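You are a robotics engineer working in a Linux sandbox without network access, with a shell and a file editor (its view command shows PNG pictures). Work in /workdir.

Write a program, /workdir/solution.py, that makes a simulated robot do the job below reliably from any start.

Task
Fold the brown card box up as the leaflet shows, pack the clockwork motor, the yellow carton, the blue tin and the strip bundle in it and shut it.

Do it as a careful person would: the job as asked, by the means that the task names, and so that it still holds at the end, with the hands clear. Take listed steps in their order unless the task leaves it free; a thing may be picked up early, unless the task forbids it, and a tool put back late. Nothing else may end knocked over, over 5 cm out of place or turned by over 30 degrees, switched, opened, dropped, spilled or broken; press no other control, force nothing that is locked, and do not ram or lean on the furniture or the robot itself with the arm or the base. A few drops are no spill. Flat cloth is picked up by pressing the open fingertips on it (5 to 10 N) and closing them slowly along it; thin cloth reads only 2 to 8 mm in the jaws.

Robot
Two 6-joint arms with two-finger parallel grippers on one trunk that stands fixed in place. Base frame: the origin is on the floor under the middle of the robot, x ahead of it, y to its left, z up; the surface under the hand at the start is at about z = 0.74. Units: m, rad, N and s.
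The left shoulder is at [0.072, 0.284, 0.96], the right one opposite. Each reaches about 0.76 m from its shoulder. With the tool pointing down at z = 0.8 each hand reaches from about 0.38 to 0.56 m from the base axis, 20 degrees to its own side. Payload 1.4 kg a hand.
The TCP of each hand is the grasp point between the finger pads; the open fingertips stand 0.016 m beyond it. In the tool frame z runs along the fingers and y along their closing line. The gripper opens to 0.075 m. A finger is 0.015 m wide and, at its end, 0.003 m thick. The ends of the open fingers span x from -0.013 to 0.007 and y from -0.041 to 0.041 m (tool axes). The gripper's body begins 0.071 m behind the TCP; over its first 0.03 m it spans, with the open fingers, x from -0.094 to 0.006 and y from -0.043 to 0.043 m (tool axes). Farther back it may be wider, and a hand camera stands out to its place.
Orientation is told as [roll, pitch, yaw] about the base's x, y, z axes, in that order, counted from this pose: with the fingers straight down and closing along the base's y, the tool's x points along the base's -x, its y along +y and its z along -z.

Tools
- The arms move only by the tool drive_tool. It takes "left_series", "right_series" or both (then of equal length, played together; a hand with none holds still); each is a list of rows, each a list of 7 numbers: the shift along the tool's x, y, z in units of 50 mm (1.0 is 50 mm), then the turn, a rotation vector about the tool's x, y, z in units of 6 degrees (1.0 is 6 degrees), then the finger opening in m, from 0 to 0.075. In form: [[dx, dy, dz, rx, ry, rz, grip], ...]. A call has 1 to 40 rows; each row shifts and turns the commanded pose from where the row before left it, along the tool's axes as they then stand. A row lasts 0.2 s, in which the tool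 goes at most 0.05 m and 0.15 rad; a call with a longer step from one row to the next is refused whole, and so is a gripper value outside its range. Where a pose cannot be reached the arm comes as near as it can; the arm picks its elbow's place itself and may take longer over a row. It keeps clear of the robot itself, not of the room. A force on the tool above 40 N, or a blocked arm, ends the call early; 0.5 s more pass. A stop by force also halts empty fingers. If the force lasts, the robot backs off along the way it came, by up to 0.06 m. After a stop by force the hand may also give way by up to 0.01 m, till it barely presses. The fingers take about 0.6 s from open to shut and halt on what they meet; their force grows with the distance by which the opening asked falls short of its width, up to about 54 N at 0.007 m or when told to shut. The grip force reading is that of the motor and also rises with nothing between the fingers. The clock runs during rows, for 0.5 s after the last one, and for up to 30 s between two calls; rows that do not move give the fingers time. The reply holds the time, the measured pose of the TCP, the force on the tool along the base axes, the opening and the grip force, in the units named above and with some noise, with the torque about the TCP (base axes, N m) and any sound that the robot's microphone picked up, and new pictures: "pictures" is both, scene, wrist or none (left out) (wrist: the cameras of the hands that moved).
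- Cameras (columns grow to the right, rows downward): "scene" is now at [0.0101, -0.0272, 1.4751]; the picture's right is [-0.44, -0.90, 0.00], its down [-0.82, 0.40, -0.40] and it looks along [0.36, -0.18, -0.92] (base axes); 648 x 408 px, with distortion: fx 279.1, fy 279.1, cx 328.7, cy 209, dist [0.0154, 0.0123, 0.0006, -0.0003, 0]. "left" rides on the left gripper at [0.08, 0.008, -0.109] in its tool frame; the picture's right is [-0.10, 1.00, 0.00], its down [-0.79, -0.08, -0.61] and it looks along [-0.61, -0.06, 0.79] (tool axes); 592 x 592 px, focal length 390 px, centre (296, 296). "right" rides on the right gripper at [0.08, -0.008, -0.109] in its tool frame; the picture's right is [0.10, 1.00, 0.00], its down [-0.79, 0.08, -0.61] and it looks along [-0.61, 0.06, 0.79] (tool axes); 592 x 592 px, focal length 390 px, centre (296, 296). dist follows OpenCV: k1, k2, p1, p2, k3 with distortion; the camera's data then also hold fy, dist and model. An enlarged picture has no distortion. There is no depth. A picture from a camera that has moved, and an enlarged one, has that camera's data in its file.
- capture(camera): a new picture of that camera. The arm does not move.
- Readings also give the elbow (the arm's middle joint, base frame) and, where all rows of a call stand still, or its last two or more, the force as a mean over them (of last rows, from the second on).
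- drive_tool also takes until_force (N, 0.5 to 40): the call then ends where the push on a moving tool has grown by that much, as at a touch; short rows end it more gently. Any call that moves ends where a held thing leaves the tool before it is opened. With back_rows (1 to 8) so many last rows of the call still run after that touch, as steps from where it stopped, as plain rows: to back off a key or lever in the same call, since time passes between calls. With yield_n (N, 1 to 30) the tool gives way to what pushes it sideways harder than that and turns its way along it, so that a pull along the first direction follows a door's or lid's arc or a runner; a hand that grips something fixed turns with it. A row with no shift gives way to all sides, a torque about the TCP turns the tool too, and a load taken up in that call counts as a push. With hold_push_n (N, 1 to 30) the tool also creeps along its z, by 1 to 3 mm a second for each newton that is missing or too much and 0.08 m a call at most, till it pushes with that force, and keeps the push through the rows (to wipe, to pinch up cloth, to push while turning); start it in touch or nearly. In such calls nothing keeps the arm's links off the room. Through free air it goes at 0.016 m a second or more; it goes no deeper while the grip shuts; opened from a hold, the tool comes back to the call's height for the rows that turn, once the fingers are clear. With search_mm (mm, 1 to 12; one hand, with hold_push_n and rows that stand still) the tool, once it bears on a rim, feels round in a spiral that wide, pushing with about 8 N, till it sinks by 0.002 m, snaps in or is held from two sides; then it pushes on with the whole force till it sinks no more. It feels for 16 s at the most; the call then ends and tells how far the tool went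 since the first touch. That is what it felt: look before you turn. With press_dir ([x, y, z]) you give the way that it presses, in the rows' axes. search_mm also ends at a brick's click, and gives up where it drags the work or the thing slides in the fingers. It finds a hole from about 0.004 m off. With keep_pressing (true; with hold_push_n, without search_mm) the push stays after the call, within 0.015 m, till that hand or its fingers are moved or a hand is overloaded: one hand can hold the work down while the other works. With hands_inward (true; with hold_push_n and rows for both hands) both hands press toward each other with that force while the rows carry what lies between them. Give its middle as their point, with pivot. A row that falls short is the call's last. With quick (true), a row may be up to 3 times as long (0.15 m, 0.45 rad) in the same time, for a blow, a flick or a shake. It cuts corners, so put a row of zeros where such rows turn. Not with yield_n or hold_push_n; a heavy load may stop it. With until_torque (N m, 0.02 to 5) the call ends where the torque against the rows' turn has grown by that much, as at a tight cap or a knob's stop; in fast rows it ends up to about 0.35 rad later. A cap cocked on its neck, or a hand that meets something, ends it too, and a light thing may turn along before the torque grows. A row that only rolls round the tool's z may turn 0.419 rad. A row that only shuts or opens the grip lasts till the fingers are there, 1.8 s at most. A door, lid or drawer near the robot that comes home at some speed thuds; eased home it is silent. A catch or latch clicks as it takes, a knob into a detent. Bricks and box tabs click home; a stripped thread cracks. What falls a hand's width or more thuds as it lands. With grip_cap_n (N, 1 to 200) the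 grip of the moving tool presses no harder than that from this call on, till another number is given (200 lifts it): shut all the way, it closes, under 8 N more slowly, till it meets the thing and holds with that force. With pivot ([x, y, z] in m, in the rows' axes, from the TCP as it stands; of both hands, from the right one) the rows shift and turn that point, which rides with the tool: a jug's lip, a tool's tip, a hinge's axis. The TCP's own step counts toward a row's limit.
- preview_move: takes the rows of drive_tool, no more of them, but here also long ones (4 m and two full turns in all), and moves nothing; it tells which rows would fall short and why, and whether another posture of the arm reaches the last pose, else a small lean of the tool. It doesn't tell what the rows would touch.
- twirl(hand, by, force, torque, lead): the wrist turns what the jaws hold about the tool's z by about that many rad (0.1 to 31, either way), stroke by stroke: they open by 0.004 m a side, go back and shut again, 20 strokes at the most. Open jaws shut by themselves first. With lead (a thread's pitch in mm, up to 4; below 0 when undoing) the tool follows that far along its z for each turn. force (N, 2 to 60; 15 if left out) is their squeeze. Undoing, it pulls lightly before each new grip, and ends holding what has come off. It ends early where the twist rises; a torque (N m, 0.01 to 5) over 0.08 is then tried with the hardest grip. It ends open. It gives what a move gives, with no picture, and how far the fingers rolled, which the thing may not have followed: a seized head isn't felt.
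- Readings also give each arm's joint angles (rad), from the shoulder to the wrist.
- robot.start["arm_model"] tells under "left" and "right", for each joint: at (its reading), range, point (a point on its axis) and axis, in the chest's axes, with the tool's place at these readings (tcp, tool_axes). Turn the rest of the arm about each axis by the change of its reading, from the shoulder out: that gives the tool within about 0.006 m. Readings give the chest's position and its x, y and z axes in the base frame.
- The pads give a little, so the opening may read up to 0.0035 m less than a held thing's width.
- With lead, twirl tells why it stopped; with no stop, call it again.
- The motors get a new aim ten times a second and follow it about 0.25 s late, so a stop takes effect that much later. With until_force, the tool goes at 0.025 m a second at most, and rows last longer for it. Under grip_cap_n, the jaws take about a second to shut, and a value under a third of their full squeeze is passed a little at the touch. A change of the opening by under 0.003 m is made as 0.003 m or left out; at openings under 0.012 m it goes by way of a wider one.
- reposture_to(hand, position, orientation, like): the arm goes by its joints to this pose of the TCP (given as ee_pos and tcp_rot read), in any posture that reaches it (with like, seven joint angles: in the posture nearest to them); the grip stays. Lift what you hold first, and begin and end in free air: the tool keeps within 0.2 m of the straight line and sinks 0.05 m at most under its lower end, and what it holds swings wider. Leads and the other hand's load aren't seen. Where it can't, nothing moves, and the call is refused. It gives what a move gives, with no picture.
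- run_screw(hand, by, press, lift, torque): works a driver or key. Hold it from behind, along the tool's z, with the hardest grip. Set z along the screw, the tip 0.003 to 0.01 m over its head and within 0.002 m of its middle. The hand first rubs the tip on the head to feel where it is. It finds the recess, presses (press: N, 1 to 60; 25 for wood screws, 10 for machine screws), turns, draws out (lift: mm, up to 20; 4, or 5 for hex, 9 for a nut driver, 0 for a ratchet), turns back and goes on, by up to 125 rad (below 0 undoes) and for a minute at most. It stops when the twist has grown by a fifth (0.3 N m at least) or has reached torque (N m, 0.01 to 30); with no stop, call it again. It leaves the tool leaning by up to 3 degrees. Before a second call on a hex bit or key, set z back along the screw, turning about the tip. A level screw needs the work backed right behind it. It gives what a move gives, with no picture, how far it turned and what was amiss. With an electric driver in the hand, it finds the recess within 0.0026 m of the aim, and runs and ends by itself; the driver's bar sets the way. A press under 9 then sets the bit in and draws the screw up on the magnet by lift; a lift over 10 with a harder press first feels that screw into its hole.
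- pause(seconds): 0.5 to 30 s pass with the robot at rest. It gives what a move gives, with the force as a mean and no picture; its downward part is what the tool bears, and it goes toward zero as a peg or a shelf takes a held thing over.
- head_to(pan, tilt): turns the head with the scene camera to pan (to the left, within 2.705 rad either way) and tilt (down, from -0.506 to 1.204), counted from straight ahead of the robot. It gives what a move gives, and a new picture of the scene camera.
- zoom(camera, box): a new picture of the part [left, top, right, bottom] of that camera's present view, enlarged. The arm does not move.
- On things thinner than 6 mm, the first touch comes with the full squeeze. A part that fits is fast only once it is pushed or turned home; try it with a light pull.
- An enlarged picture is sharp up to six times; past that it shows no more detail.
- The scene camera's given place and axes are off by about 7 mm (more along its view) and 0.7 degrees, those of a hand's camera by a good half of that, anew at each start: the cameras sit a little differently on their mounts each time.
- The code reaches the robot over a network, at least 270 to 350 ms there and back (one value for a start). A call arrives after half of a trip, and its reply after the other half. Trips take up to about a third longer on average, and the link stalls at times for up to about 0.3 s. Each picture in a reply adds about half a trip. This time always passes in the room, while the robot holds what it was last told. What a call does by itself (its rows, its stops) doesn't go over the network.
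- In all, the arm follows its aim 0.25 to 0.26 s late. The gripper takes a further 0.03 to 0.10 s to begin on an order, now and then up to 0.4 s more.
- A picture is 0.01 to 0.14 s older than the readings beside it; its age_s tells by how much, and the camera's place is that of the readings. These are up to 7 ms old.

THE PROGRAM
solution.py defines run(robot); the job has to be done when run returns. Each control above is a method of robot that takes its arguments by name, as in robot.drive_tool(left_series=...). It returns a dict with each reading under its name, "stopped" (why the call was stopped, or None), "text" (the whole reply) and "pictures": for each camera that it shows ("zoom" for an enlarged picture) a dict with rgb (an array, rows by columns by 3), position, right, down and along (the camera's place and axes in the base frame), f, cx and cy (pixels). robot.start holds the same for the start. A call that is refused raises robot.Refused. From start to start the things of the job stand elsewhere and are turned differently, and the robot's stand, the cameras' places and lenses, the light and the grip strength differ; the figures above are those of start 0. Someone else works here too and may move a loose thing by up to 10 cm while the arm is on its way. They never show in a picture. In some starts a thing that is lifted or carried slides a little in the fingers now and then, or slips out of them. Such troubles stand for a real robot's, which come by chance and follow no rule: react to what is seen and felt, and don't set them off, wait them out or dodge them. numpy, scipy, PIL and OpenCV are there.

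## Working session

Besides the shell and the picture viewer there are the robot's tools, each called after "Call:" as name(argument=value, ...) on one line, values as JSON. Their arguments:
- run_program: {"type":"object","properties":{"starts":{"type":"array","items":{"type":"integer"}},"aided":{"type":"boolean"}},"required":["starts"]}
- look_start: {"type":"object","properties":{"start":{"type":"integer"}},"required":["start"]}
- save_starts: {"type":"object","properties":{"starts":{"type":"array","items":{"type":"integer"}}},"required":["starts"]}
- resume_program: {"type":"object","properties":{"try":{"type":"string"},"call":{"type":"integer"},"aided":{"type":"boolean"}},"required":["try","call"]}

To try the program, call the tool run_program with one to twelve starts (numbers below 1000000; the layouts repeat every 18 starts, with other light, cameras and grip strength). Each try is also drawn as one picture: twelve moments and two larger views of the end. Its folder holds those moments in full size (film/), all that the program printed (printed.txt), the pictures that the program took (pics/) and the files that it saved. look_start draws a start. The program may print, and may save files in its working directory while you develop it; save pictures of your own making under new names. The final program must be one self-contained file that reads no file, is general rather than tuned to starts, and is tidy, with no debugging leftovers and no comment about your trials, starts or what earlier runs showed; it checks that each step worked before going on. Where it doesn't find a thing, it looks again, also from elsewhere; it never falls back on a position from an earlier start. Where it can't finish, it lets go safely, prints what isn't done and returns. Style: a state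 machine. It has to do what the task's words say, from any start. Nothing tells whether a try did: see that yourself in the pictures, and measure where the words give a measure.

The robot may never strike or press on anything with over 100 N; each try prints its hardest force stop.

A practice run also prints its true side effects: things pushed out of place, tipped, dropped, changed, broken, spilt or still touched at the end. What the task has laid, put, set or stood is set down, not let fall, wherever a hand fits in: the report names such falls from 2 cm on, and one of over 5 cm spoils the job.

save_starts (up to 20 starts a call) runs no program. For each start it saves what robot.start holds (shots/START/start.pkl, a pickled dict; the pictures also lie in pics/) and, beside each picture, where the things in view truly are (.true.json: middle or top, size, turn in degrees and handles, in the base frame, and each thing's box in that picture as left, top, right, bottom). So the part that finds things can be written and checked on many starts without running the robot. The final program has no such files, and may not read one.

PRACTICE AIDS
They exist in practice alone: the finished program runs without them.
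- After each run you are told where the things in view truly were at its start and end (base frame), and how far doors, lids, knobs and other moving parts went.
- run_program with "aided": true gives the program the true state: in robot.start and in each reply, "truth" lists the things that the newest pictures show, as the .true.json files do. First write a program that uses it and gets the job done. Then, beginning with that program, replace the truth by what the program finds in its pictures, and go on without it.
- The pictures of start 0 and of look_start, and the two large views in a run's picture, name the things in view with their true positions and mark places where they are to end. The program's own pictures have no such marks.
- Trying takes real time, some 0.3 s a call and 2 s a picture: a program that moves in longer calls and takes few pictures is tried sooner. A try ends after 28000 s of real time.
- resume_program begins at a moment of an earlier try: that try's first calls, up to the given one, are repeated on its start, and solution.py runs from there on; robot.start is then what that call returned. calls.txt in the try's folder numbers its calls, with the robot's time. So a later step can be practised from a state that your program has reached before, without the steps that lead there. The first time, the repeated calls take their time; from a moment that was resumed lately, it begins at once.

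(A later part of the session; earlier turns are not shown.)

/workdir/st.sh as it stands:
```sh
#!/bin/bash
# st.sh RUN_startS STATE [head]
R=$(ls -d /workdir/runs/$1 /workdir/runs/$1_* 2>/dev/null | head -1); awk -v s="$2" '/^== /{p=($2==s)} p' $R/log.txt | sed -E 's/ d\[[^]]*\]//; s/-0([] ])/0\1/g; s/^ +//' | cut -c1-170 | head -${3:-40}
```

```bash
cd /workdir && cp -r prog prog_084 && ls && wc -l prog/* && ./st.sh 084_start86 19 120
```

```text
__pycache__
cache
ck.py
dry.py
dry.sh
e2.py
ed.py
fails.sh
last.sh
lib.py
mk.sh
mk2.sh
mont.py
old
pics
prog
prog_068
prog_077
prog_084
runs
shots
solution.py
src
st.sh
start0
sumlog.py
t1.py
t2.py
t3.py
t4.py
t5.py
t6.py
t7.py
t8.py
t9.py
t_cut.py
t_ear.py
t_place.py
   165 prog/1_kin.py
    97 prog/2_box.py
   254 prog/3_see.py
   123 prog/4_fit.py
   264 prog/5_arm.py
   268 prog/6_plan.py
   876 prog/7_steps.py
   110 prog/8_run.py
   159 prog/dev.py
  2316 total
== 19 pack the yellow carton call 450 t1076
look 451 [432.  38. 170.] BW8 LID4 m0 | 0 0 0 LID11
seen head carton -188 -137 100 s0.94 err 0 -1 1
!pack left [641. 139.  90.] (270, -32, 0, 0) to -39 31 0 spare 10 room 15 1 3.0s
~ 454 l[-188 -140 78]e[-1 -3 2]F[0 0 0]o72.8 | 0 0 0 
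seen hand carton -188 -139 99 s0.95 err 0 1 0
. 456 l[-189 -138 11]e[-2 0 4]F[0 0 -1]o72.8 | 0 0 0 
. 457 l[-188 -139 9]e[-1 0 3]F[0 0 -1]o61.4 | 0 0 0 
. 458 l[-182 -140 66]e[5 -2 -10]F[1 0 2]o61.4 | 0 0 0 
stop ['left'] stopped in row 12 (left hand): the held thing left the tool;
~ 459 l[-108 -46 137]e[0 0 0]F[0 0 0]o30.1 | 0 0 0 
# stopped in row 12 (left hand): the held thing left the tool; the commanded pose is now the measured one
. 460 l[-108 -46 136]e[0 0 -1]F[0 0 0] | 0 0 0 
!FAIL pack the yellow carton a move was cut short: stopped in row 12 (left hand): the held thing left the tool; the commanded pose is now the measured one
. 461 l[-108 -47 134]e[0 -1 -2]F[0 0 0] r[15 490 288]e[0 0 0]F[0 0 0]o71.9 | 0 0 0 
choose withdraw [0.06, 0.02, 0] 32 0.0s
. 462 l[-90 -64 208]e[1 0 -3]F[0 0 1] | 0 0 0 
~ 463 l[143 -236 288]e[-4 2 -2]F[1 0 1] | 0 0 0 
s l 3 -3 -2 -> 2 -1 -0
look 465 [432.  38. 170.] BW8 LID4 m0 | 0 0 0 LID11
seen head carton -144 -55 51 s0.66 err 14 4 -18
!pack left [583.  67.  40.] (0, -24, -8, -9.0) to -39 31 0 spare 10 room 0 10 3.6s
~ 468 l[-138 -46 77]e[0 1 2]F[0 0 0]o74.1 | 0 0 0 
seen hand carton -144 -62 52 s0.82 err 16 10 -17
. 470 l[-152 -50 27]e[-14 4 21]F[0 0 -4]o73.8 | 0 0 0 
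!FAIL pack the yellow carton a finger has landed on the yellow carton
. 471 l[-151 -49 26]e[1 0 -1]F[0 0 0]o74.1 r[15 490 288]e[0 0 0]F[0 0 0]o74.7 | 0 0 0 
choose withdraw [0.06, 0.02, 0] 76 0.0s
. 472 l[-128 -38 95]e[-1 -2 -5]F[1 0 1]o74.1 | 0 0 0 
~ 473 l[143 -238 290]e[-3 0 0]F[0 0 1]o74.1 | 0 0 0 
s l 3 -1 0 -> 1 0 -1
look 475 [432.  38. 170.] BW8 LID4 m0 | 0 0 0 LID11
seen head carton -144 -56 52 s0.67 err 14 4 -18
!pack left [583.  67.  41.] (0, -24, -8, -9.0) to -39 31 0 spare 10 room -1 10 4.5s
~ 478 l[-138 -47 78]e[0 1 2]F[0 0 -1]o74.1 | 0 0 0 
seen hand carton -144 -62 52 s0.82 err 16 10 -18
. 480 l[-151 -49 27]e[-13 5 22]F[-1 0 -4]o73.8 | 0 0 0 
!FAIL pack the yellow carton a finger has landed on the yellow carton
. 481 l[-152 -48 29]e[-1 1 2]F[-1 0 -1]o74.1 r[15 490 288]e[0 0 0]F[0 0 0]o74.7 | 0 0 0 
choose withdraw [0.06, 0.02, 0] 77 0.0s
. 482 l[-127 -37 98]e[0 -1 -2]F[0 0 0]o74.1 | 0 0 0 
~ 483 l[144 -237 289]e[-2 1 -1]F[0 0 1]o74.1 | 0 0 0 
s l 2 -1 -1 -> 2 0 -0
look 485 [432.  38. 170.] BW8 LID4 m0 | 0 0 0 LID11
seen head carton -143 -54 52 s0.67 err 13 3 -17
!pack left [582.  66.  42.] (0, -24, -8, 0) to -39 31 0 spare 10 room -1 10 2.9s
~ 488 l[-143 -54 79]e[0 -1 4]F[0 0 -1]o74.1 | 0 0 0 
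seen hand carton -142 -60 52 s0.82 err 13 9 -18
. 490 l[-151 -57 26]e[-9 3 20]F[-1 0 -4]o73.8 | 0 0 0 
!FAIL pack the yellow carton a finger has landed on the yellow carton
. 491 l[-150 -56 25]e[1 0 0]F[0 0 0]o74.1 r[15 490 288]e[0 0 0]F[0 0 0]o74.7 | 0 0 0 
choose withdraw [0.06, 0.02, 0] 77 0.0s
. 492 l[-126 -44 96]e[1 -1 -3]F[0 0 1]o74.1 | 0 0 0 
~ 493 l[145 -236 290]e[-1 2 0]F[0 0 0]o74.1 | 0 0 0 
s l 1 -2 0 -> 0 0 -0
look 495 [431.  38. 170.] BW8 LID4 m0 | -1 0 0 LID11
seen head carton -144 -55 50 s0.68 err 13 3 -19
!pack left [582.  66.  40.] (0, -24, -8, -9.0) to -39 31 0 spare 10 room 0 10 3.7s
~ 498 l[-138 -48 74]e[0 -2 -2]F[1 0 1]o74.1 | -1 0 0 
seen hand carton -144 -61 51 s0.83 err 15 9 -18
. 500 l[-150 -49 26]e[-12 4 21]F[-1 0 -4]o73.8 | -1 0 0 
!FAIL pack the yellow carton a finger has landed on the yellow carton
. 501 l[-151 -49 26]e[0 -1 -1]F[0 0 0]o74.1 r[15 489 288]e[0 0 0]F[0 0 0]o74.7 | -1 0 0 
choose withdraw [0.06, 0.02, 0] 80 0.0s
. 502 l[-127 -38 96]e[-1 -2 -3]F[0 0 1]o74.1 | -1 0 0 
~ 503 l[143 -238 291]e[-2 1 1]F[0 0 0]o74.1 | -1 0 0 
s l 2 -1 1 -> 1 0 -1
look 505 [431.  38. 170.] BW8 LID4 m0 | -1 0 0 LID11
seen head carton -143 -54 46 s0.69 err 12 3 -23
```

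```bash
cd /workdir && cat prog/7_steps.py
```

```text
# ---------------------------------------------------------------- looking

SIDE_RANGE, EAR_RANGE, INNER_RANGE, WING_RANGE, FLAP_RANGE = (60, 89), (-44, 102), (-5, 105), (-10, 110), (-20, 100)
FRONT_RANGES, LID_RANGES = {'front': (0, 92), 'top': (0, 95)}, {'back': (0, 92), 'lid': (-6, 92)}
SURVEY = ((90, 70, 0, 10, 0.23, 32), (110, 90, 30, 0, 0.3, 20), (100, 45, 20, 20, 0.33, 20), (90, 0, 25, 10, 0.3, 20),
          (120, 10, -5, 20, 0.28, 20), (30, 30, 10, 10, 0.23, 32))


def sight_of(rig, box, margin=0):
    corners = [box.at(x, y, z) for x in (-155 - margin, 155 + margin) for y in (-205 - margin, 340 + margin) for z in (0, 60)]
    view = rig.close_view(np.vstack([corners, card_points(box)]), 3)
    return Sight(view, rig.hidden(view), rig.leaflet)


def loose_creases(box):
    """The creases that can still move, in groups that are measured together, with their ranges."""
    groups = [LID_RANGES, {'flap': FLAP_RANGE}]
    for side in ('near', 'far'):
        groups += [{side + ' wing': WING_RANGE}, {side + ' back ear': EAR_RANGE}]
        groups += [{side: (0, 89)}, {side + ' front ear': EAR_RANGE}] * int(box.angles['front'] < 80)
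    return groups + [FRONT_RANGES, {'inner': INNER_RANGE}] * int(box.angles['front'] < 80)


def look(rig, *groups):
    """Measures the box's pose and the given creases. If that does not explain the picture, it looks round wider and at all creases."""
    sight = sight_of(rig, rig.box)
    box = sight.fit(rig.box, groups)
    if sight.misfit(box) > 0.06:
        moved = sight_of(rig, rig.box, 130).search(rig.box)
        other = sight_of(rig, moved, 15)
        moved = other.fit(moved, groups)
        if other.misfit(moved) < sight.misfit(box):
            sight, box = other, moved
    if sight.misfit(box) > 0.06:
        box = min(box, sight.fit(box, loose_creases(box)), key=sight.misfit)
    if sight.misfit(box) > 0.25:
        raise Failed('the box cannot be made out')
    rig.box, rig.misfit = box, sight.misfit(box)
    return box.angles


def check_unmoved(rig):
    sight = sight_of(rig, rig.box)
    if sight.misfit(rig.box) > 0.1 + rig.misfit:
        raise Failed('the box has moved')


def looking_at(rig, hand, target, yaw, lean, pitch, distance, off_axis):
    """A pose near the one given from which the hand's camera has target this far off the fingers' direction, or None."""
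    c, s = cos_sin(off_axis)
    other = links(rig, other_hand(hand), [rig.arms[other_hand(hand)].goal])

    def goal(*change):
        R = attitude(AHEAD, hand, *np.add((lean, pitch, yaw), change))
        return Goal(target - R @ ([0.08, 0, -0.125] + distance * np.array([-s, 0, c])), R, OPEN)

    def space(*change):
        return min(room(rig, hand, [goal(*change)], other, raised_card(rig.box)), goal(*change).p[2] - TABLE - 0.04)

    change = choose(space, (0, 10, -10, 20), (0, 10, -10, 20, -20, 30, -30), (0, 20, -20, 40, -40))
    return goal(*change) if space(*change) > 0.008 else None


def on_table(rig, place):
    beyond, along, _ = rig.leaflet.local(place) / 1000
    on_leaflet = beyond > 0.02 and abs(along) < LEAFLET + 0.5 * beyond
    return not on_leaflet and rig.edge - 0.02 < place[0] < 0.85 and -0.8 < place[1] < rig.wall + 0.05


def note_things(rig, *views):
    for name in SIZES:
        found = [measure_thing(view, name, partial(on_table, rig), rig.box) for view in views]
        if any(found):
            rig.things[name] = max(filter(None, found), key=lambda sighting: sighting[1])[0]


def survey(rig):
    """Finds the blank, the table, the leaflet and the things, and calibrates cameras and arms on the blank's outline."""
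    first = rig.scene
    for hand in HANDS:
        park(rig, hand)
    for pan in (-0.1, -0.35, 0.15):
        rig.aim_head(pan, 1.1)
        box = find_blank(rig.scene)
        view = box and rig.close_view(blank_outline(box)[0])
        shots = [box and shot(rig, None, view, box)]
        if shots[0]:
            break
    else:
        raise Failed('the flat blank is not in view')
    rig.box = box = calibrate(rig, box, shots)
    shots = [shot(rig, None, view, box)]
    rig.leaflet = find_leaflet(rig.scene.moved(rig.scene_change), rig.hidden(rig.scene))
    for hand in HANDS:
        for along, *pose in SURVEY:
            goal = looking_at(rig, hand, box.at(0, 70 - SIDE[hand] * along, 0), *pose)
            if goal is not None:
                travel(rig, hand, goal)
                shots.append(shot(rig, hand, rig.hand_view(hand), box))
        park(rig, hand)
    shots = [found for found in shots if found]
    rig.box = calibrate(rig, box, shots)
    check_unmoved(rig)
    if min(sum(found[0] == hand for found in shots) for hand in HANDS) < 3:
        raise Failed('a hand camera saw too little of the blank')
    scene = rig.scene.moved(rig.scene_change)
    rig.leaflet = find_leaflet(scene, rig.hidden(scene))
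    rig.edge, end = table_extent(scene)
    rig.wall = max(rig.wall, end)
    note_things(rig, scene, first)


# ---------------------------------------------------------------- holding and shifting the box

RIM = np.vstack([np.c_[EDGES[name][0][::3], np.zeros(len(EDGES[name][0][::3]))] for name in PANELS])
BLANK_ROOM = ((155, -148, 148), (142, 0, 290), (100, -208, 344))
FINGER_ROOM = ((30, -262, 0), (175, -50, 45))
SLIDE_SPOTS = {'left': (-160, -110, -45), 'right': (270, 230, 190)}
STANCES = ((25, 15, 35, 5, 45), (0, 10, -10, 20, -20, 30), (90, 70, 110, 50, 130))


def table_edge(rig, box):
    """How far the table reaches toward the robot from the middle of the base, across the near side (mm)."""
    return box.local(np.array([rig.edge, box.at(150, 20, 0)[1], TABLE]))[0]


def intrusion(points, areas):
    """How deep points lie in the areas (mm); an area is half its width and its two ends along the blank."""
    half, low, high = np.transpose(areas)
    return np.min([half - np.abs(points[:, :1]), points[:, 1:2] - low, high - points[:, 1:2]], 0).max(initial=0)


def awkwardness(rig, box, things):
    """How badly a place suits the folding. A flat blank also needs room for the finger that first lifts its near edge."""
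    flat = rig.box.angles['near'] < 40
    x, y, yaw = box.pose
    rim, edge = box.on('base', RIM), table_edge(rig, box)
    leaflet = 1000 * leaflet_distance(rig, rim).min()
    shortfalls = [(6, (372 if flat else 345) - 1000 * x), (2, 1000 * x - 460), (6, 6 - leaflet), (0.3 if flat else 2, 28 - leaflet),
                  (3, 100 - edge), (3 * flat, min(edge - 124, 178 - edge)),
                  (0.6, intrusion(box.local(things), BLANK_ROOM)), (1.5, intrusion(box.local(things), FINGER_ROOM))]
    return 200 * abs(x - 0.41) + 100 * abs(y + 0.01) + 2 * abs(yaw - 180) + sum(weight * max(short, 0) for weight, short in shortfalls)


def slide(rig, target):
    """Draws the blank over the table with a fingertip of each hand. The one with the shorter way presses less, so as not to brake."""
    start, tracks = rig.box, {}
    ways = {hand: target.at(0, spots[0], 0) - start.at(0, spots[0], 0) for hand, spots in SLIDE_SPOTS.items()}
    for hand, way in ways.items():
        push = 3 + 7 * np.linalg.norm(way) / (max(map(np.linalg.norm, ways.values())) + 1e-4)
        pull = 0.5 * push * way / (np.linalg.norm(way) + 0.005)

        def track(y, *stance):
            steps = [finger(Box(*(start.pose + t * (target.pose - start.pose))), hand, (0, y, CARD), *stance, force=(0, 0, -push))
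                     for t in np.linspace(0, 1, 5)]
            return steps[:1] + [goal.but(force=goal.force + pull) for goal in steps]

        other, avoid = links(rig, 'left', tracks['left'][::5]) if tracks else None, np.vstack([raised_card(start), thing_points(rig.things)])
        tracks[hand] = track(*choose(lambda *way: room(rig, hand, with_approach(*track(*way)[::5]), other, avoid), SLIDE_SPOTS[hand], *STANCES))
    for hand in HANDS:
        perform(rig, hand, [Stroke(above(tracks[hand][0], 0.09), above(tracks[hand][0], 0.02))])
    check_unmoved(rig)
    rig.move({hand: [above(track[0], 0.002), track[0]] for hand, track in tracks.items()}, pace=0.012)
    landed = {hand: lag(rig, hand) for hand in HANDS}
    rig.move(tracks, pace=0.012, rest=1)
    for _ in range(5):
        short = {hand: tracks[hand][-1].p - arm.goal.p + lag(rig, hand) - landed[hand] for hand, arm in rig.arms.items()}
        if max(map(np.linalg.norm, short.values())) < 0.004:
            break
        rig.move({hand: [arm.goal.but(shift=short[hand])] for hand, arm in rig.arms.items()}, pace=0.008, rest=1)
    rig.move({hand: [Goal(arm.p + height * Z, arm.goal.R) for height in (0.003, 0.09)] for hand, arm in rig.arms.items()}, pace=0.02)
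    rig.box = Box(*(start.pose + 0.85 * (target.pose - start.pose)), start.angles)
    for hand in HANDS:
        park(rig, hand)
    look(rig)


def place_blank(rig, slack):
    """Slides the blank to a better place, unless the best one is better by less than the slack."""
    note_things(rig, rig.wide_view())
    things = thing_points(rig.things)
    places = [Box(x, y, yaw) for x in np.arange(0.345, 0.475, 0.005) for y in np.arange(-0.13, 0.12, 0.02) for yaw in (175, 180, 185)]
    target = min(places, key=lambda place: awkwardness(rig, place, things))
    for count in range(6):
        if awkwardness(rig, rig.box, things) < awkwardness(rig, target, things) + slack * (1 + count / 2):
            return
        slide(rig, target)


def hold_down(rig, hand, goal):
    perform(rig, hand, [Stroke(above(goal, 0.09), above(goal, 0.015))])
    check_unmoved(rig)
    rig.move({hand: [above(goal, 0.004), goal]}, pace=0.02)


def lift_off(rig, hand):
    goal = rig.arms[hand].goal
    rig.move({hand: [above(goal, 0.005), above(goal, 0.09)]})
    park(rig, hand)


@contextmanager
def base_held(rig, strokes, ways, *shapes, brace=0.0):
    """The right hand presses the base down. Yields the settings for the left one's strokes, which take the card through the shapes."""
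    def hold(x, y, *stance):
        return finger(rig.box, 'right', (x, y, CARD), *stance, force=(0, 0, -17))

    card = raised_card(rig.box, *map(rig.box.folded, shapes))
    way, stance = arrange(rig, 'left', strokes, ways, hold, ((-15, 0, 15), (45, 60, 30), (30, 40, 20, 48), *STANCES[1:]), card)
    hold_down(rig, 'right', hold(*stance))
    if brace:
        rig.move({'right': [hold(*stance).but(force=rig.box.R @ [brace, 0, -17])]})
    yield way
    rig.box = rig.box.folded(shapes[-1])
    park(rig, 'left')
    lift_off(rig, 'right')


def work_on_base(rig, strokes, ways, *shapes, brace=0.0):
    with base_held(rig, strokes, ways, *shapes, brace=brace) as way:
        perform(rig, 'left', strokes(*way))


def on_front_wall(box, pitch=15, lean=0, z=22, grip=0.0, force=FREE):
    R = attitude(box, 'left', lean, pitch, 0)
    return Goal(box.at(10, -78.2, z) + 0.003 * R[:, 0], R, grip, box.R @ np.array(force, float))


def grasp_front_wall(rig, pitch):
    grasp = partial(on_front_wall, rig.box, pitch)
    perform(rig, 'left', [Stroke(grasp(z=110, grip=0.05), grasp(z=75, grip=0.05))])
    check_unmoved(rig)
    play(rig, 'left', [Stroke(grasp(grip=0.05), pace=0.025, within=0.014), Stroke(grasp(grip=0.014), grasp(), rest=2, grips=True)])


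def release_front_wall(rig):
    goal = rig.arms['left'].goal.but(force=FREE)
    rig.move({'left': [goal, goal.but(grip=0.035), goal.but(grip=0.035), above(goal, 0.08, grip=0.035)]}, pace=0.025)
    park(rig, 'left')


def make_room(rig, strokes, ways, shape, also=lambda box: np.inf):
    """Takes the tray by its front wall to where the hands have room for their work, unless they have it as it stands."""
    things = thing_points({name: thing for name, thing in rig.things.items() if not in_tray(rig, thing)})
    card = rig.box.local(np.vstack([card_points(rig.box), card_points(rig.box.folded(shape))]))

    def placed(*pose):
        box = Box(*pose, rig.box.angles)
        while leaflet_distance(rig, box.on('base', card)).min() < 0.012 and box.pose[0] > 0.3:
            box = Box(*(box.pose - (0.005, 0, 0)), box.angles)
        return box

    def toward(target, t):
        return placed(*(rig.box.pose + t * (target.pose - rig.box.pose)))

    def reach(box, *way):
        return min(room(rig, 'right', key_goals(strokes(box, *way)), avoid=things - 0.01 * Z), also(box),
                   max(room(rig, 'left', [on_front_wall(box, pitch)], avoid=things) for pitch in (5, 25)))

    def merit(x, y, yaw, *way):
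        box = placed(x, y, yaw)
        swept = cKDTree(np.vstack([toward(box, t).on('base', card)[:, :2] for t in (0.5, 1)]))
        pushed = np.isfinite(swept.query(things[:, :2], distance_upper_bound=0.012)[0]).sum()
        return min(reach(box, *way), box.origin[0] - rig.edge - 0.05, 0.025) - 0.0007 * pushed

    for _ in range(4):
        if reach(rig.box, *choose(partial(reach, rig.box), *ways)) > 0.008:
            return
        target = placed(*choose(merit, (0.43, 0.41, 0.45, 0.39, 0.37), (0.035, 0.0, 0.07, -0.035, 0.1, -0.07, 0.14, -0.1),
                                (170, 165, 160, 175, 155, 180, 150), *ways, enough=0.025)[:3])
        if (np.abs(target.pose - rig.box.pose) < (0.006, 0.01, 2)).all():
            return
        way = [rig.box] + [toward(target, t) for t in (0.25, 0.5, 0.75, 1)]
        pitch, = choose(lambda pitch: room(rig, 'left', [on_front_wall(box, pitch) for box in way[::2]]), (15, 25, 5, 35))
        grasp_front_wall(rig, pitch)
        rig.move({'left': [on_front_wall(box, pitch) for box in way]}, pace=0.02, spin=0.05, rest=1)
        rig.box = target
        release_front_wall(rig)
        look(rig)


def work_on_tray(rig, strokes, ways, shape):
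    """The right hand does its strokes while the left one holds the tray down by its front wall."""
    def hold(pitch):
        return on_front_wall(rig.box, pitch, force=(0, 0, -16))

    make_room(rig, strokes, ways, shape)
    way, stance = arrange(rig, 'right', partial(strokes, rig.box), ways, hold, ((15, 25, 5, 35, -5),), NOTHING)
    grasp_front_wall(rig, *stance)
    rig.move({'left': [hold(*stance)]}, rest=1)
    look(rig)
    perform(rig, 'right', strokes(rig.box, *way))
    rig.box = rig.box.folded(shape)
    park(rig, 'right')
    release_front_wall(rig)


# ---------------------------------------------------------------- folding the tray


def raise_near_side(rig):
    """Tips the blank up about its far crease, which starts that crease; then grips the near side and folds it in the air."""
    place_blank(rig, 14)
    box = rig.box
    overhangs = table_edge(rig, box) < 145

    def rim(lean, x, z, pitch, force=FREE, grip=0.07):
        return finger(box, 'right', (x, 20, z), lean, pitch, 90, grip, force, X)

    def lift(lean, tilt, pitch, depth, push, bears=True, grip=0.07):
        (c, s), (along, sideways) = cos_sin(tilt), cos_sin(pitch)
        force = push * np.array([-c, 0, -s]) + bears * min(1.5, 0.07 * tilt + 0.3) * np.array([-s, 0, c])
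        return rim(lean, -91.5 + 238 * c - depth * sideways, 238 * s - depth * along, pitch, force, grip)

    def grasp(lean, tilt, fold, grip=0.0, up=23, force=FREE):
< truncated lines 316-587 >
...25)]

    work_on_tray(rig, strokes, ((15, 25, 35),), {'back': 28, 'lid': 27})


# ---------------------------------------------------------------- folding the lid

LID_WAYS = ((12, 22, 2, 32, -8), (0, 25, 50))


def wing_strokes(side, box, slant, twist, end_slope):
    """Grips a wing from the lid's end and rolls the hand about its crease."""
    s, wing, slope = 1 if side == 'near' else -1, side + ' wing', box.angles['back'] + box.angles['lid']
    start = min(box.angles[wing], 88) * (box.angles[wing] > 25)

    def grasp(angle, depth=19, grip=0.0, rise=None):
        rise = (end_slope - slope) * (angle - start) / (158 - start) if rise is None else rise
        return clamp(box.folded({wing: angle, 'back': box.angles['back'] + rise}), wing, (s * 121, 270 - depth), -s, -s * slant, grip)

    first = max(start, twist)
    return [Stroke(*[grasp(start, depth, 0.06).but(R=grasp(first).R) for depth in (-35, 19)], pace=0.02),
            Stroke(grasp(first), rest=2, grips=True), Stroke(*map(grasp, np.linspace(first, 158, 7)[1:]), pace=0.02, rest=45),
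            Stroke(grasp(120), grasp(95), grasp(92, 19, 0.04, 0), grasp(92, -30, 0.04, 0), pace=0.02)]


def flap_strokes(box, slant):
    """Folds the flap only so far that it springs back short of square: its push on the front wall keeps the lid shut."""
    chain, now = partial(on_flap, box, slant), [box.angles[crease] for crease in ('back', 'lid', 'flap')]
    return [Stroke(chain(*now, 0.06, -30), chain(*now, 0.06), pace=0.02), Stroke(chain(*now), rest=2, grips=True),
            Stroke(*[chain(*k) for k in ((20, 20, 30), (14, 12, 65), (8, 5, 100), (2, 0, 135)) if k[2] > now[2]], pace=0.02, rest=18),
            Stroke(chain(4, 4, 100), chain(8, 8, 80), chain(8, 8, 78, 0.05), chain(8, 8, 78, 0.05, -40), pace=0.02)]


def lid_push(box, pitch, yaw, back, lid, along, lean, force=0.0, gap=0.0):
    return against(box.folded({'back': back, 'lid': lid}), 'lid', (0, 136.7 + along), attitude(box, 'right', lean, pitch, yaw), force, gap)


def lid_strokes(box, pitch, yaw):
    """Gets under the lid, creases the back wall upright so that the wings will clear the ears, and pushes the lid over
    till its flap hangs above the front wall."""
    def wall(back, force, gap=0):
        return against(box.folded({'back': back}), 'back', (0, 128), attitude(box, 'right', 50, pitch, yaw), force, gap)

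    push = partial(lid_push, box, pitch, yaw)
    under = [finger(box, 'right', (0, y, z), 50, pitch, yaw) for y, z in ((335, 120), (320, 8), (275, 8))]
    lift = [push(*k, 50) for k in ((20, 10, 115), (35, 25, 110), (40, 35, 80), (40, 35, 25))]
    over = ((70, 26, 60, 45, 0.5), (90, 30, 62, 42, 1.5), (90, 48, 80, 34, 2.5), (90, 62, 95, 25, 3))
    return [Stroke(*under[:2]), Stroke(under[2], *lift, wall(55, 1), wall(72, 3), wall(90, 5), pace=0.02, rest=20),
            Stroke(wall(75, 1), wall(50, 0, 8), push(45, 24, 60, 48, 0, 8), pace=0.02),
            Stroke(*[push(*k) for k in over], pace=0.012, rest=1)]


def fold_wing(rig, side):
    work_on_tray(rig, partial(wing_strokes, side), ((8, 14), (0, 15, 30), (55, 70, 40)), {side + ' wing': 90})


def fold_flap(rig):
    work_on_tray(rig, flap_strokes, ((-15, -25, -5, -35),), {'back': 4, 'lid': 8, 'flap': 76})


def place_tray(rig):
    """Puts the empty tray where both hands can reach into it and can shut it."""
    def others(box):
        into = [room(rig, hand, [finger(box, hand, (-45, 45 * SIDE[hand], 70), 20, 15, 45)]) for hand in HANDS]
        return min(*into, room(rig, 'left', [finger(box, 'left', (0, y, z), 45, 12, 0) for y, z in ((-102, 3), (-108, 104))]))

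    make_room(rig, lid_strokes, LID_WAYS, {}, others)


def shut_lid(rig):
    """The right hand pushes the lid over; the left one backs the tray up, then tucks the flap in behind the front wall."""
    place_tray(rig)
    box, right = rig.box, rig.arms['right']

    def left(pitch, y, z, force=FREE, lean=45):
        return finger(box, 'left', (0, y, z), lean, pitch, 0, force=force)

    way, stance = arrange(rig, 'right', partial(lid_strokes, box), LID_WAYS,
                          lambda pitch: left(pitch, -95, 0, (0, 0, -12)), ((12, 22, 2, 32),), NOTHING)
    left, push = partial(left, *stance), partial(lid_push, box, *way, 90)
    perform(rig, 'left', [Stroke(left(-104, 90), left(-104, 12), pace=0.025)])
    check_unmoved(rig)
    late = lag(rig, 'left')
    rig.move({'left': [left(-86, 6).but(shift=late), left(-86, 0, (0, 0, -12)).but(shift=late)]}, pace=0.015)
    perform(rig, 'right', lid_strokes(box, *way))
    if right.p[2] > right.goal.p[2] + 0.002 or np.linalg.norm(lag(rig, 'right')) > 0.026:
        raise Failed('a wing does not go into the tray', 'fold the near wing')
    rig.move({'left': [left(-88, 4), left(-105, 30), left(-105, 68)]}, pace=0.02)
    for deeper in (0, 5, 10):
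        def tuck(y, z):
            return left(y + deeper, z, (0, 1.5, 0)).but(shift=late)

        rig.move({'left': [left(-108, 104), left(-90, 103)], 'right': [push(62, 95, 25, 3)]}, pace=0.02)
        late = lag(rig, 'left')
        rig.move({'left': [tuck(-76, 95), tuck(-63, 88)]}, pace=0.01, rest=1)
        for lid, y, z in ((71, -64, 76), (79, -70, 68)):
            rig.move({'left': [tuck(y, z)], 'right': [push(lid, 95, 22, 3.5)]}, pace=0.01, rest=1)
        rig.move({'left': [left(-90, 80), left(-120, 100)], 'right': [push(81, 95, 22, 3.5), push(86, 95, 22, 4)]}, pace=0.015, rest=1)
        if box.local(right.p)[2] < 67:
            break
    else:
        raise Failed('the flap does not go in')
    rig.move({'left': [left(-170, 130, lean=20)], 'right': [push(90, 95, 22, 6)]}, pace=0.015, rest=20)
    rig.box = box.folded({'back': 90, 'lid': 90, 'flap': 88})
    lift_off(rig, 'right')
    park(rig, 'left')


def press_lid(rig):
    """Presses the lid's front down and feels that it lies level with the walls."""
    def press(z, force, *stance):
        return finger(rig.box, 'right', (0, -35, z), *stance, force=(0, 0, -force))

    stance = choose(lambda *stance: room(rig, 'right', [press(130, 0, *stance), press(58, 7, *stance)]), (10, 20, 30), *STANCES[1:])
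    perform(rig, 'right', [Stroke(press(130, 0, *stance), press(90, 0, *stance)),
                           Stroke(press(60, 2, *stance), press(57, 7, *stance), pace=0.012, rest=15)])
    height = rig.box.local(rig.arms['right'].p)[2]
    lift_off(rig, 'right')
    if height > 65:
        raise Failed('the lid does not go right down')
    rig.robot.pause(seconds=4)


# ---------------------------------------------------------------- packing

SQUEEZE = {'clockwork motor': 20, 'yellow carton': 9, 'blue tin': 14, 'strip bundle': 12}
CORNERS = ((-1, 1), (-1, -1), (1, 1), (1, -1))
MIDDLE = np.array([0, 1])
SPOTS = np.mgrid[18:56:3, 18:56:3].reshape(2, -1).T


def in_tray(rig, thing):
    return bool((np.abs(rig.box.local(thing.origin)[:2]) < (85, 75)).all())


def tray_room(rims):
    """The room (mm) that outlines in the tray leave to its ears and to where the wings and the flap come down."""
    x, y = rims[..., 0], rims[..., 1]
    return np.min([np.interp(y, (-62, -48, 44, 62), (86, 80, 80, 86)) - np.abs(x), y + 68, 70 - y], 0).min(-1)


def head_sighting(rig, name):
    found = spot_thing(rig.wide_view(), name, partial(on_table, rig))
    view = found and rig.close_view([found[0] + (x, y, 0) for x in (-0.08, 0.08) for y in (-0.08, 0.08)])
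    return found and measure_thing(view, name, partial(on_table, rig), rig.box)


def find_thing(rig, name):
    """Looks for a thing with the head camera, then again with each arm elsewhere, then with the hands' cameras."""
    found = head_sighting(rig, name)
    for hand in HANDS:
        if not found:
            travel(rig, hand, Goal((0.33, 0.06 * SIDE[hand], 1.03), attitude(AHEAD, hand, 0, 15, 0), OPEN))
            found = head_sighting(rig, name)
            park(rig, hand)
    for hand in HANDS:
        for x, y in ((0.3, 0.45), (0.3, 0.2), (0.45, 0.1), (0.6, 0.2), (0.55, 0.5)):
            goal = not found and looking_at(rig, hand, np.array([x, SIDE[hand] * y, TABLE]), 20, 10, 0, 0.38, 42)
            if goal:
                travel(rig, hand, goal)
                found = measure_thing(rig.arms[hand].true_view(rig.hand_view(hand)), name, partial(on_table, rig), rig.box)
        park(rig, hand)
    if not found:
        raise Failed(f'the {name} is not to be seen')
    rig.things[name] = found[0]
    return found[0]


def grasp_of(name, thing, spin, pitch, lean, along, floor=0.0):
    """A goal for the jaws round a thing, opened 5 mm a side."""
    length, width, height = SIZES[name]
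    R = thing.R @ turn(Z, spin) @ turn(Y, pitch) @ turn(X, lean) @ DOWN
    tip = 4 + 7 * abs(cos_sin(pitch)[1]) + 0.3 * max(abs(lean) - 8, 0)
    p = thing.at(along, 0, floor + height / 2) + R[:, 2] * (height / 2 - tip) / 1000 / -R[2, 2] + 0.003 * R[:, 0]
    return Goal(p, R, min(((length if spin % 180 == 90 else width) + 10) / 1000, OPEN))


def widened(goal):
    return goal.but(grip=min(goal.grip + 0.022, OPEN))


def places_in_tray(rig, name):
    """Poses for a thing in the free quarters of the tray, with the room to spare (m). Only the last thing may overstep its quarter."""
    packed = {other: thing for other, thing in rig.things.items() if other != name and in_tray(rig, thing)}
    taken = [tuple(np.sign(rig.box.local(thing.origin)[:2] - MIDDLE)) for thing in packed.values()]
    others = cKDTree(rig.box.local(thing_points(packed))[:, :2])
    for corner in [corner for corner in CORNERS if corner not in taken]:
        spots = MIDDLE + corner * SPOTS
        for yaw in range(0, 360, 10):
            rims = spots[:, None] + (rim_of(name) @ turn(Z, yaw).T)[:, :2]
            spare = np.minimum(tray_room(rims), others.query(rims)[0].min(1) - 4).clip(max=10)
            if len(packed) < len(SIZES) - 1:
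                spare = np.minimum(spare, ((rims - MIDDLE) * corner).min((1, 2)) + 1)
            best = (spare - 0.01 * SPOTS.sum(1)).argmax()
            yield Box(*rig.box.at(*spots[best], 0)[:2], rig.box.pose[2] + yaw), spare[best] / 1000


def resting_place(rig, hand, name, hold, things):
    """A bare spot of the table in easy reach."""
    avoid = np.vstack([things, card_points(rig.box)])

    def space(x, y, yaw):
        goal = widened(grasp_of(name, Box(x, y, yaw), *hold))
        return min(room(rig, hand, with_approach(goal), avoid=avoid, load=0.065), x - rig.edge - 0.05, rig.wall - 0.07 - y)

    return Box(*choose(space, (0.38, 0.33, 0.43, 0.28, 0.48), SIDE[hand] * np.array([0.4, 0.34, 0.46, 0.28, 0.52, 0.22]), range(0, 360, 45)))


def holds_of(name):
    """Ways to hold a thing: spin, pitch, lean and place along it, each with what it costs in sureness."""
    length, width, _ = SIZES[name]
    shifts = (0, length / 2 - 22, 22 - length / 2)
    grips = [(spin, 0, 0) for spin in range(0, 360, 30)] if length == width else [(spin, k, 3e-4 * abs(k)) for spin in (0, 180) for k in shifts]
    grips += [(spin, 0, 0.004) for spin in (90, 270) if width < length < 66]
    return {(spin, pitch, lean, along): cost + 1e-4 * abs(pitch) + 4e-4 * abs(lean)
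            for spin, along, cost in grips for pitch in range(-48, 49, 8) for lean in (0, 8, -8) + (16, -16) * (width < 20)}


def plan_packing(rig, hand, name, thing):
    """A way to hold the thing and a goal that sets it down, such that the arm has room at both. If no hold suits both
    the thing's place and the tray, the goal is on the table, where the thing can be taken anew."""
    things = thing_points({other: pose for other, pose in rig.things.items() if other != name})
    avoid, places = np.vstack([raised_card(rig.box), things]), list(places_in_tray(rig, name))

    def space(goal, enough):
        least = room(rig, hand, [goal, above(goal, 0.08)], avoid=avoid)
        return min(least, enough) - enough + 2 * min(least, 0)

    def best_in_tray(hold):
        goals = [(grasp_of(name, place, *hold, CARD), spare) for place, spare in places]
        return max(((space(goal, 0.007) + spare - 0.01, goal) for goal, spare in goals), key=lambda plan: plan[0])

    merits = {hold: space(widened(grasp_of(name, thing, *hold)), 0.012) - cost for hold, cost in holds_of(name).items()}
    holds = sorted(merits, key=merits.get, reverse=True)[:24]
    least = max(best_in_tray((spin, 0, 0, 0))[0] for spin in (0, 180)) - 0.007
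    best = merits[holds[0]] + least - 0.003, holds[0], None
    for hold in holds:
        if merits[hold] > best[0] + 0.001:
            merit, goal = best_in_tray(hold)
            if merit > least and merits[hold] + merit > best[0]:
                best = merits[hold] + merit, hold, goal
    _, hold, goal = best
    return hold, goal or grasp_of(name, resting_place(rig, hand, name, hold, things), *hold)


def set_down(rig, hand, goal):
    """Lowers what the hand holds till it stands, and only then opens."""
    shut = goal.but(grip=0.0)
    travel(rig, hand, above(shut, 0.085), load=0.035)
    rig.move({hand: [above(shut, 0.012)]}, pace=0.02, carrying=True)
    rig.move({hand: [shut.but(shift=-0.002 * Z, force=-Z)]}, pace=0.008, rest=1, carrying=True)
    if rig.arms[hand].p[2] > goal.p[2] + 0.03:
        rig.move({hand: [above(shut, 0.085)]}, carrying=True)
        raise Failed('the thing has met something on its way down')
    rig.move({hand: [goal]}, rest=3, grip_cap_n=200)
    rig.move({hand: [above(goal, 0.09)]}, pace=0.025)


def pack(rig, name):
    thing, arm = rig.things[name], rig.arms['left' if rig.things[name].origin[1] > -0.03 else 'right']
    hand = arm.hand
    for _ in range(4):
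        hold, put = plan_packing(rig, hand, name, thing)
        travel(rig, hand, above(widened(grasp_of(name, thing, *hold)), 0.07), rest=1)
        found = measure_thing(arm.true_view(rig.hand_view(hand)), name, lambda spot: np.linalg.norm(spot - thing.origin) < 0.15, rig.box)
        if found is None:
            raise Failed(f'the {name} is no longer there')
        turned = ((found[0].pose[2] - thing.pose[2] + 90) % 180 - 90) * (SIZES[name][0] != SIZES[name][1])
        settled = np.linalg.norm(found[0].origin - thing.origin) < 0.015 and abs(turned) < 12
        rig.things[name] = thing = Box(*found[0].pose[:2], thing.pose[2] + turned)
        if settled:
            break
    take = grasp_of(name, thing, *hold)
    rig.move({hand: [above(widened(take), 0.035), widened(take)]}, pace=0.015, rest=1)
    if arm.p[2] > take.p[2] + 0.011:
        raise Failed(f'a finger has landed on the {name}')
    rig.move({hand: [take.but(grip=0.0)]}, rest=6, grip_cap_n=SQUEEZE[name])
    try:
        rig.move({hand: [above(take, 0.07, grip=0.0)]}, pace=0.02, carrying=True)
        if arm.opening < 0.005:
            raise Failed(f'the jaws did not get the {name}')
        set_down(rig, hand, put)
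    except Failed:
        rig.move({hand: [arm.goal.but(grip=0.0)]}, rest=3)
        if arm.opening > 0.005:
            set_down(rig, hand, take)
        raise
    park(rig, hand)
```

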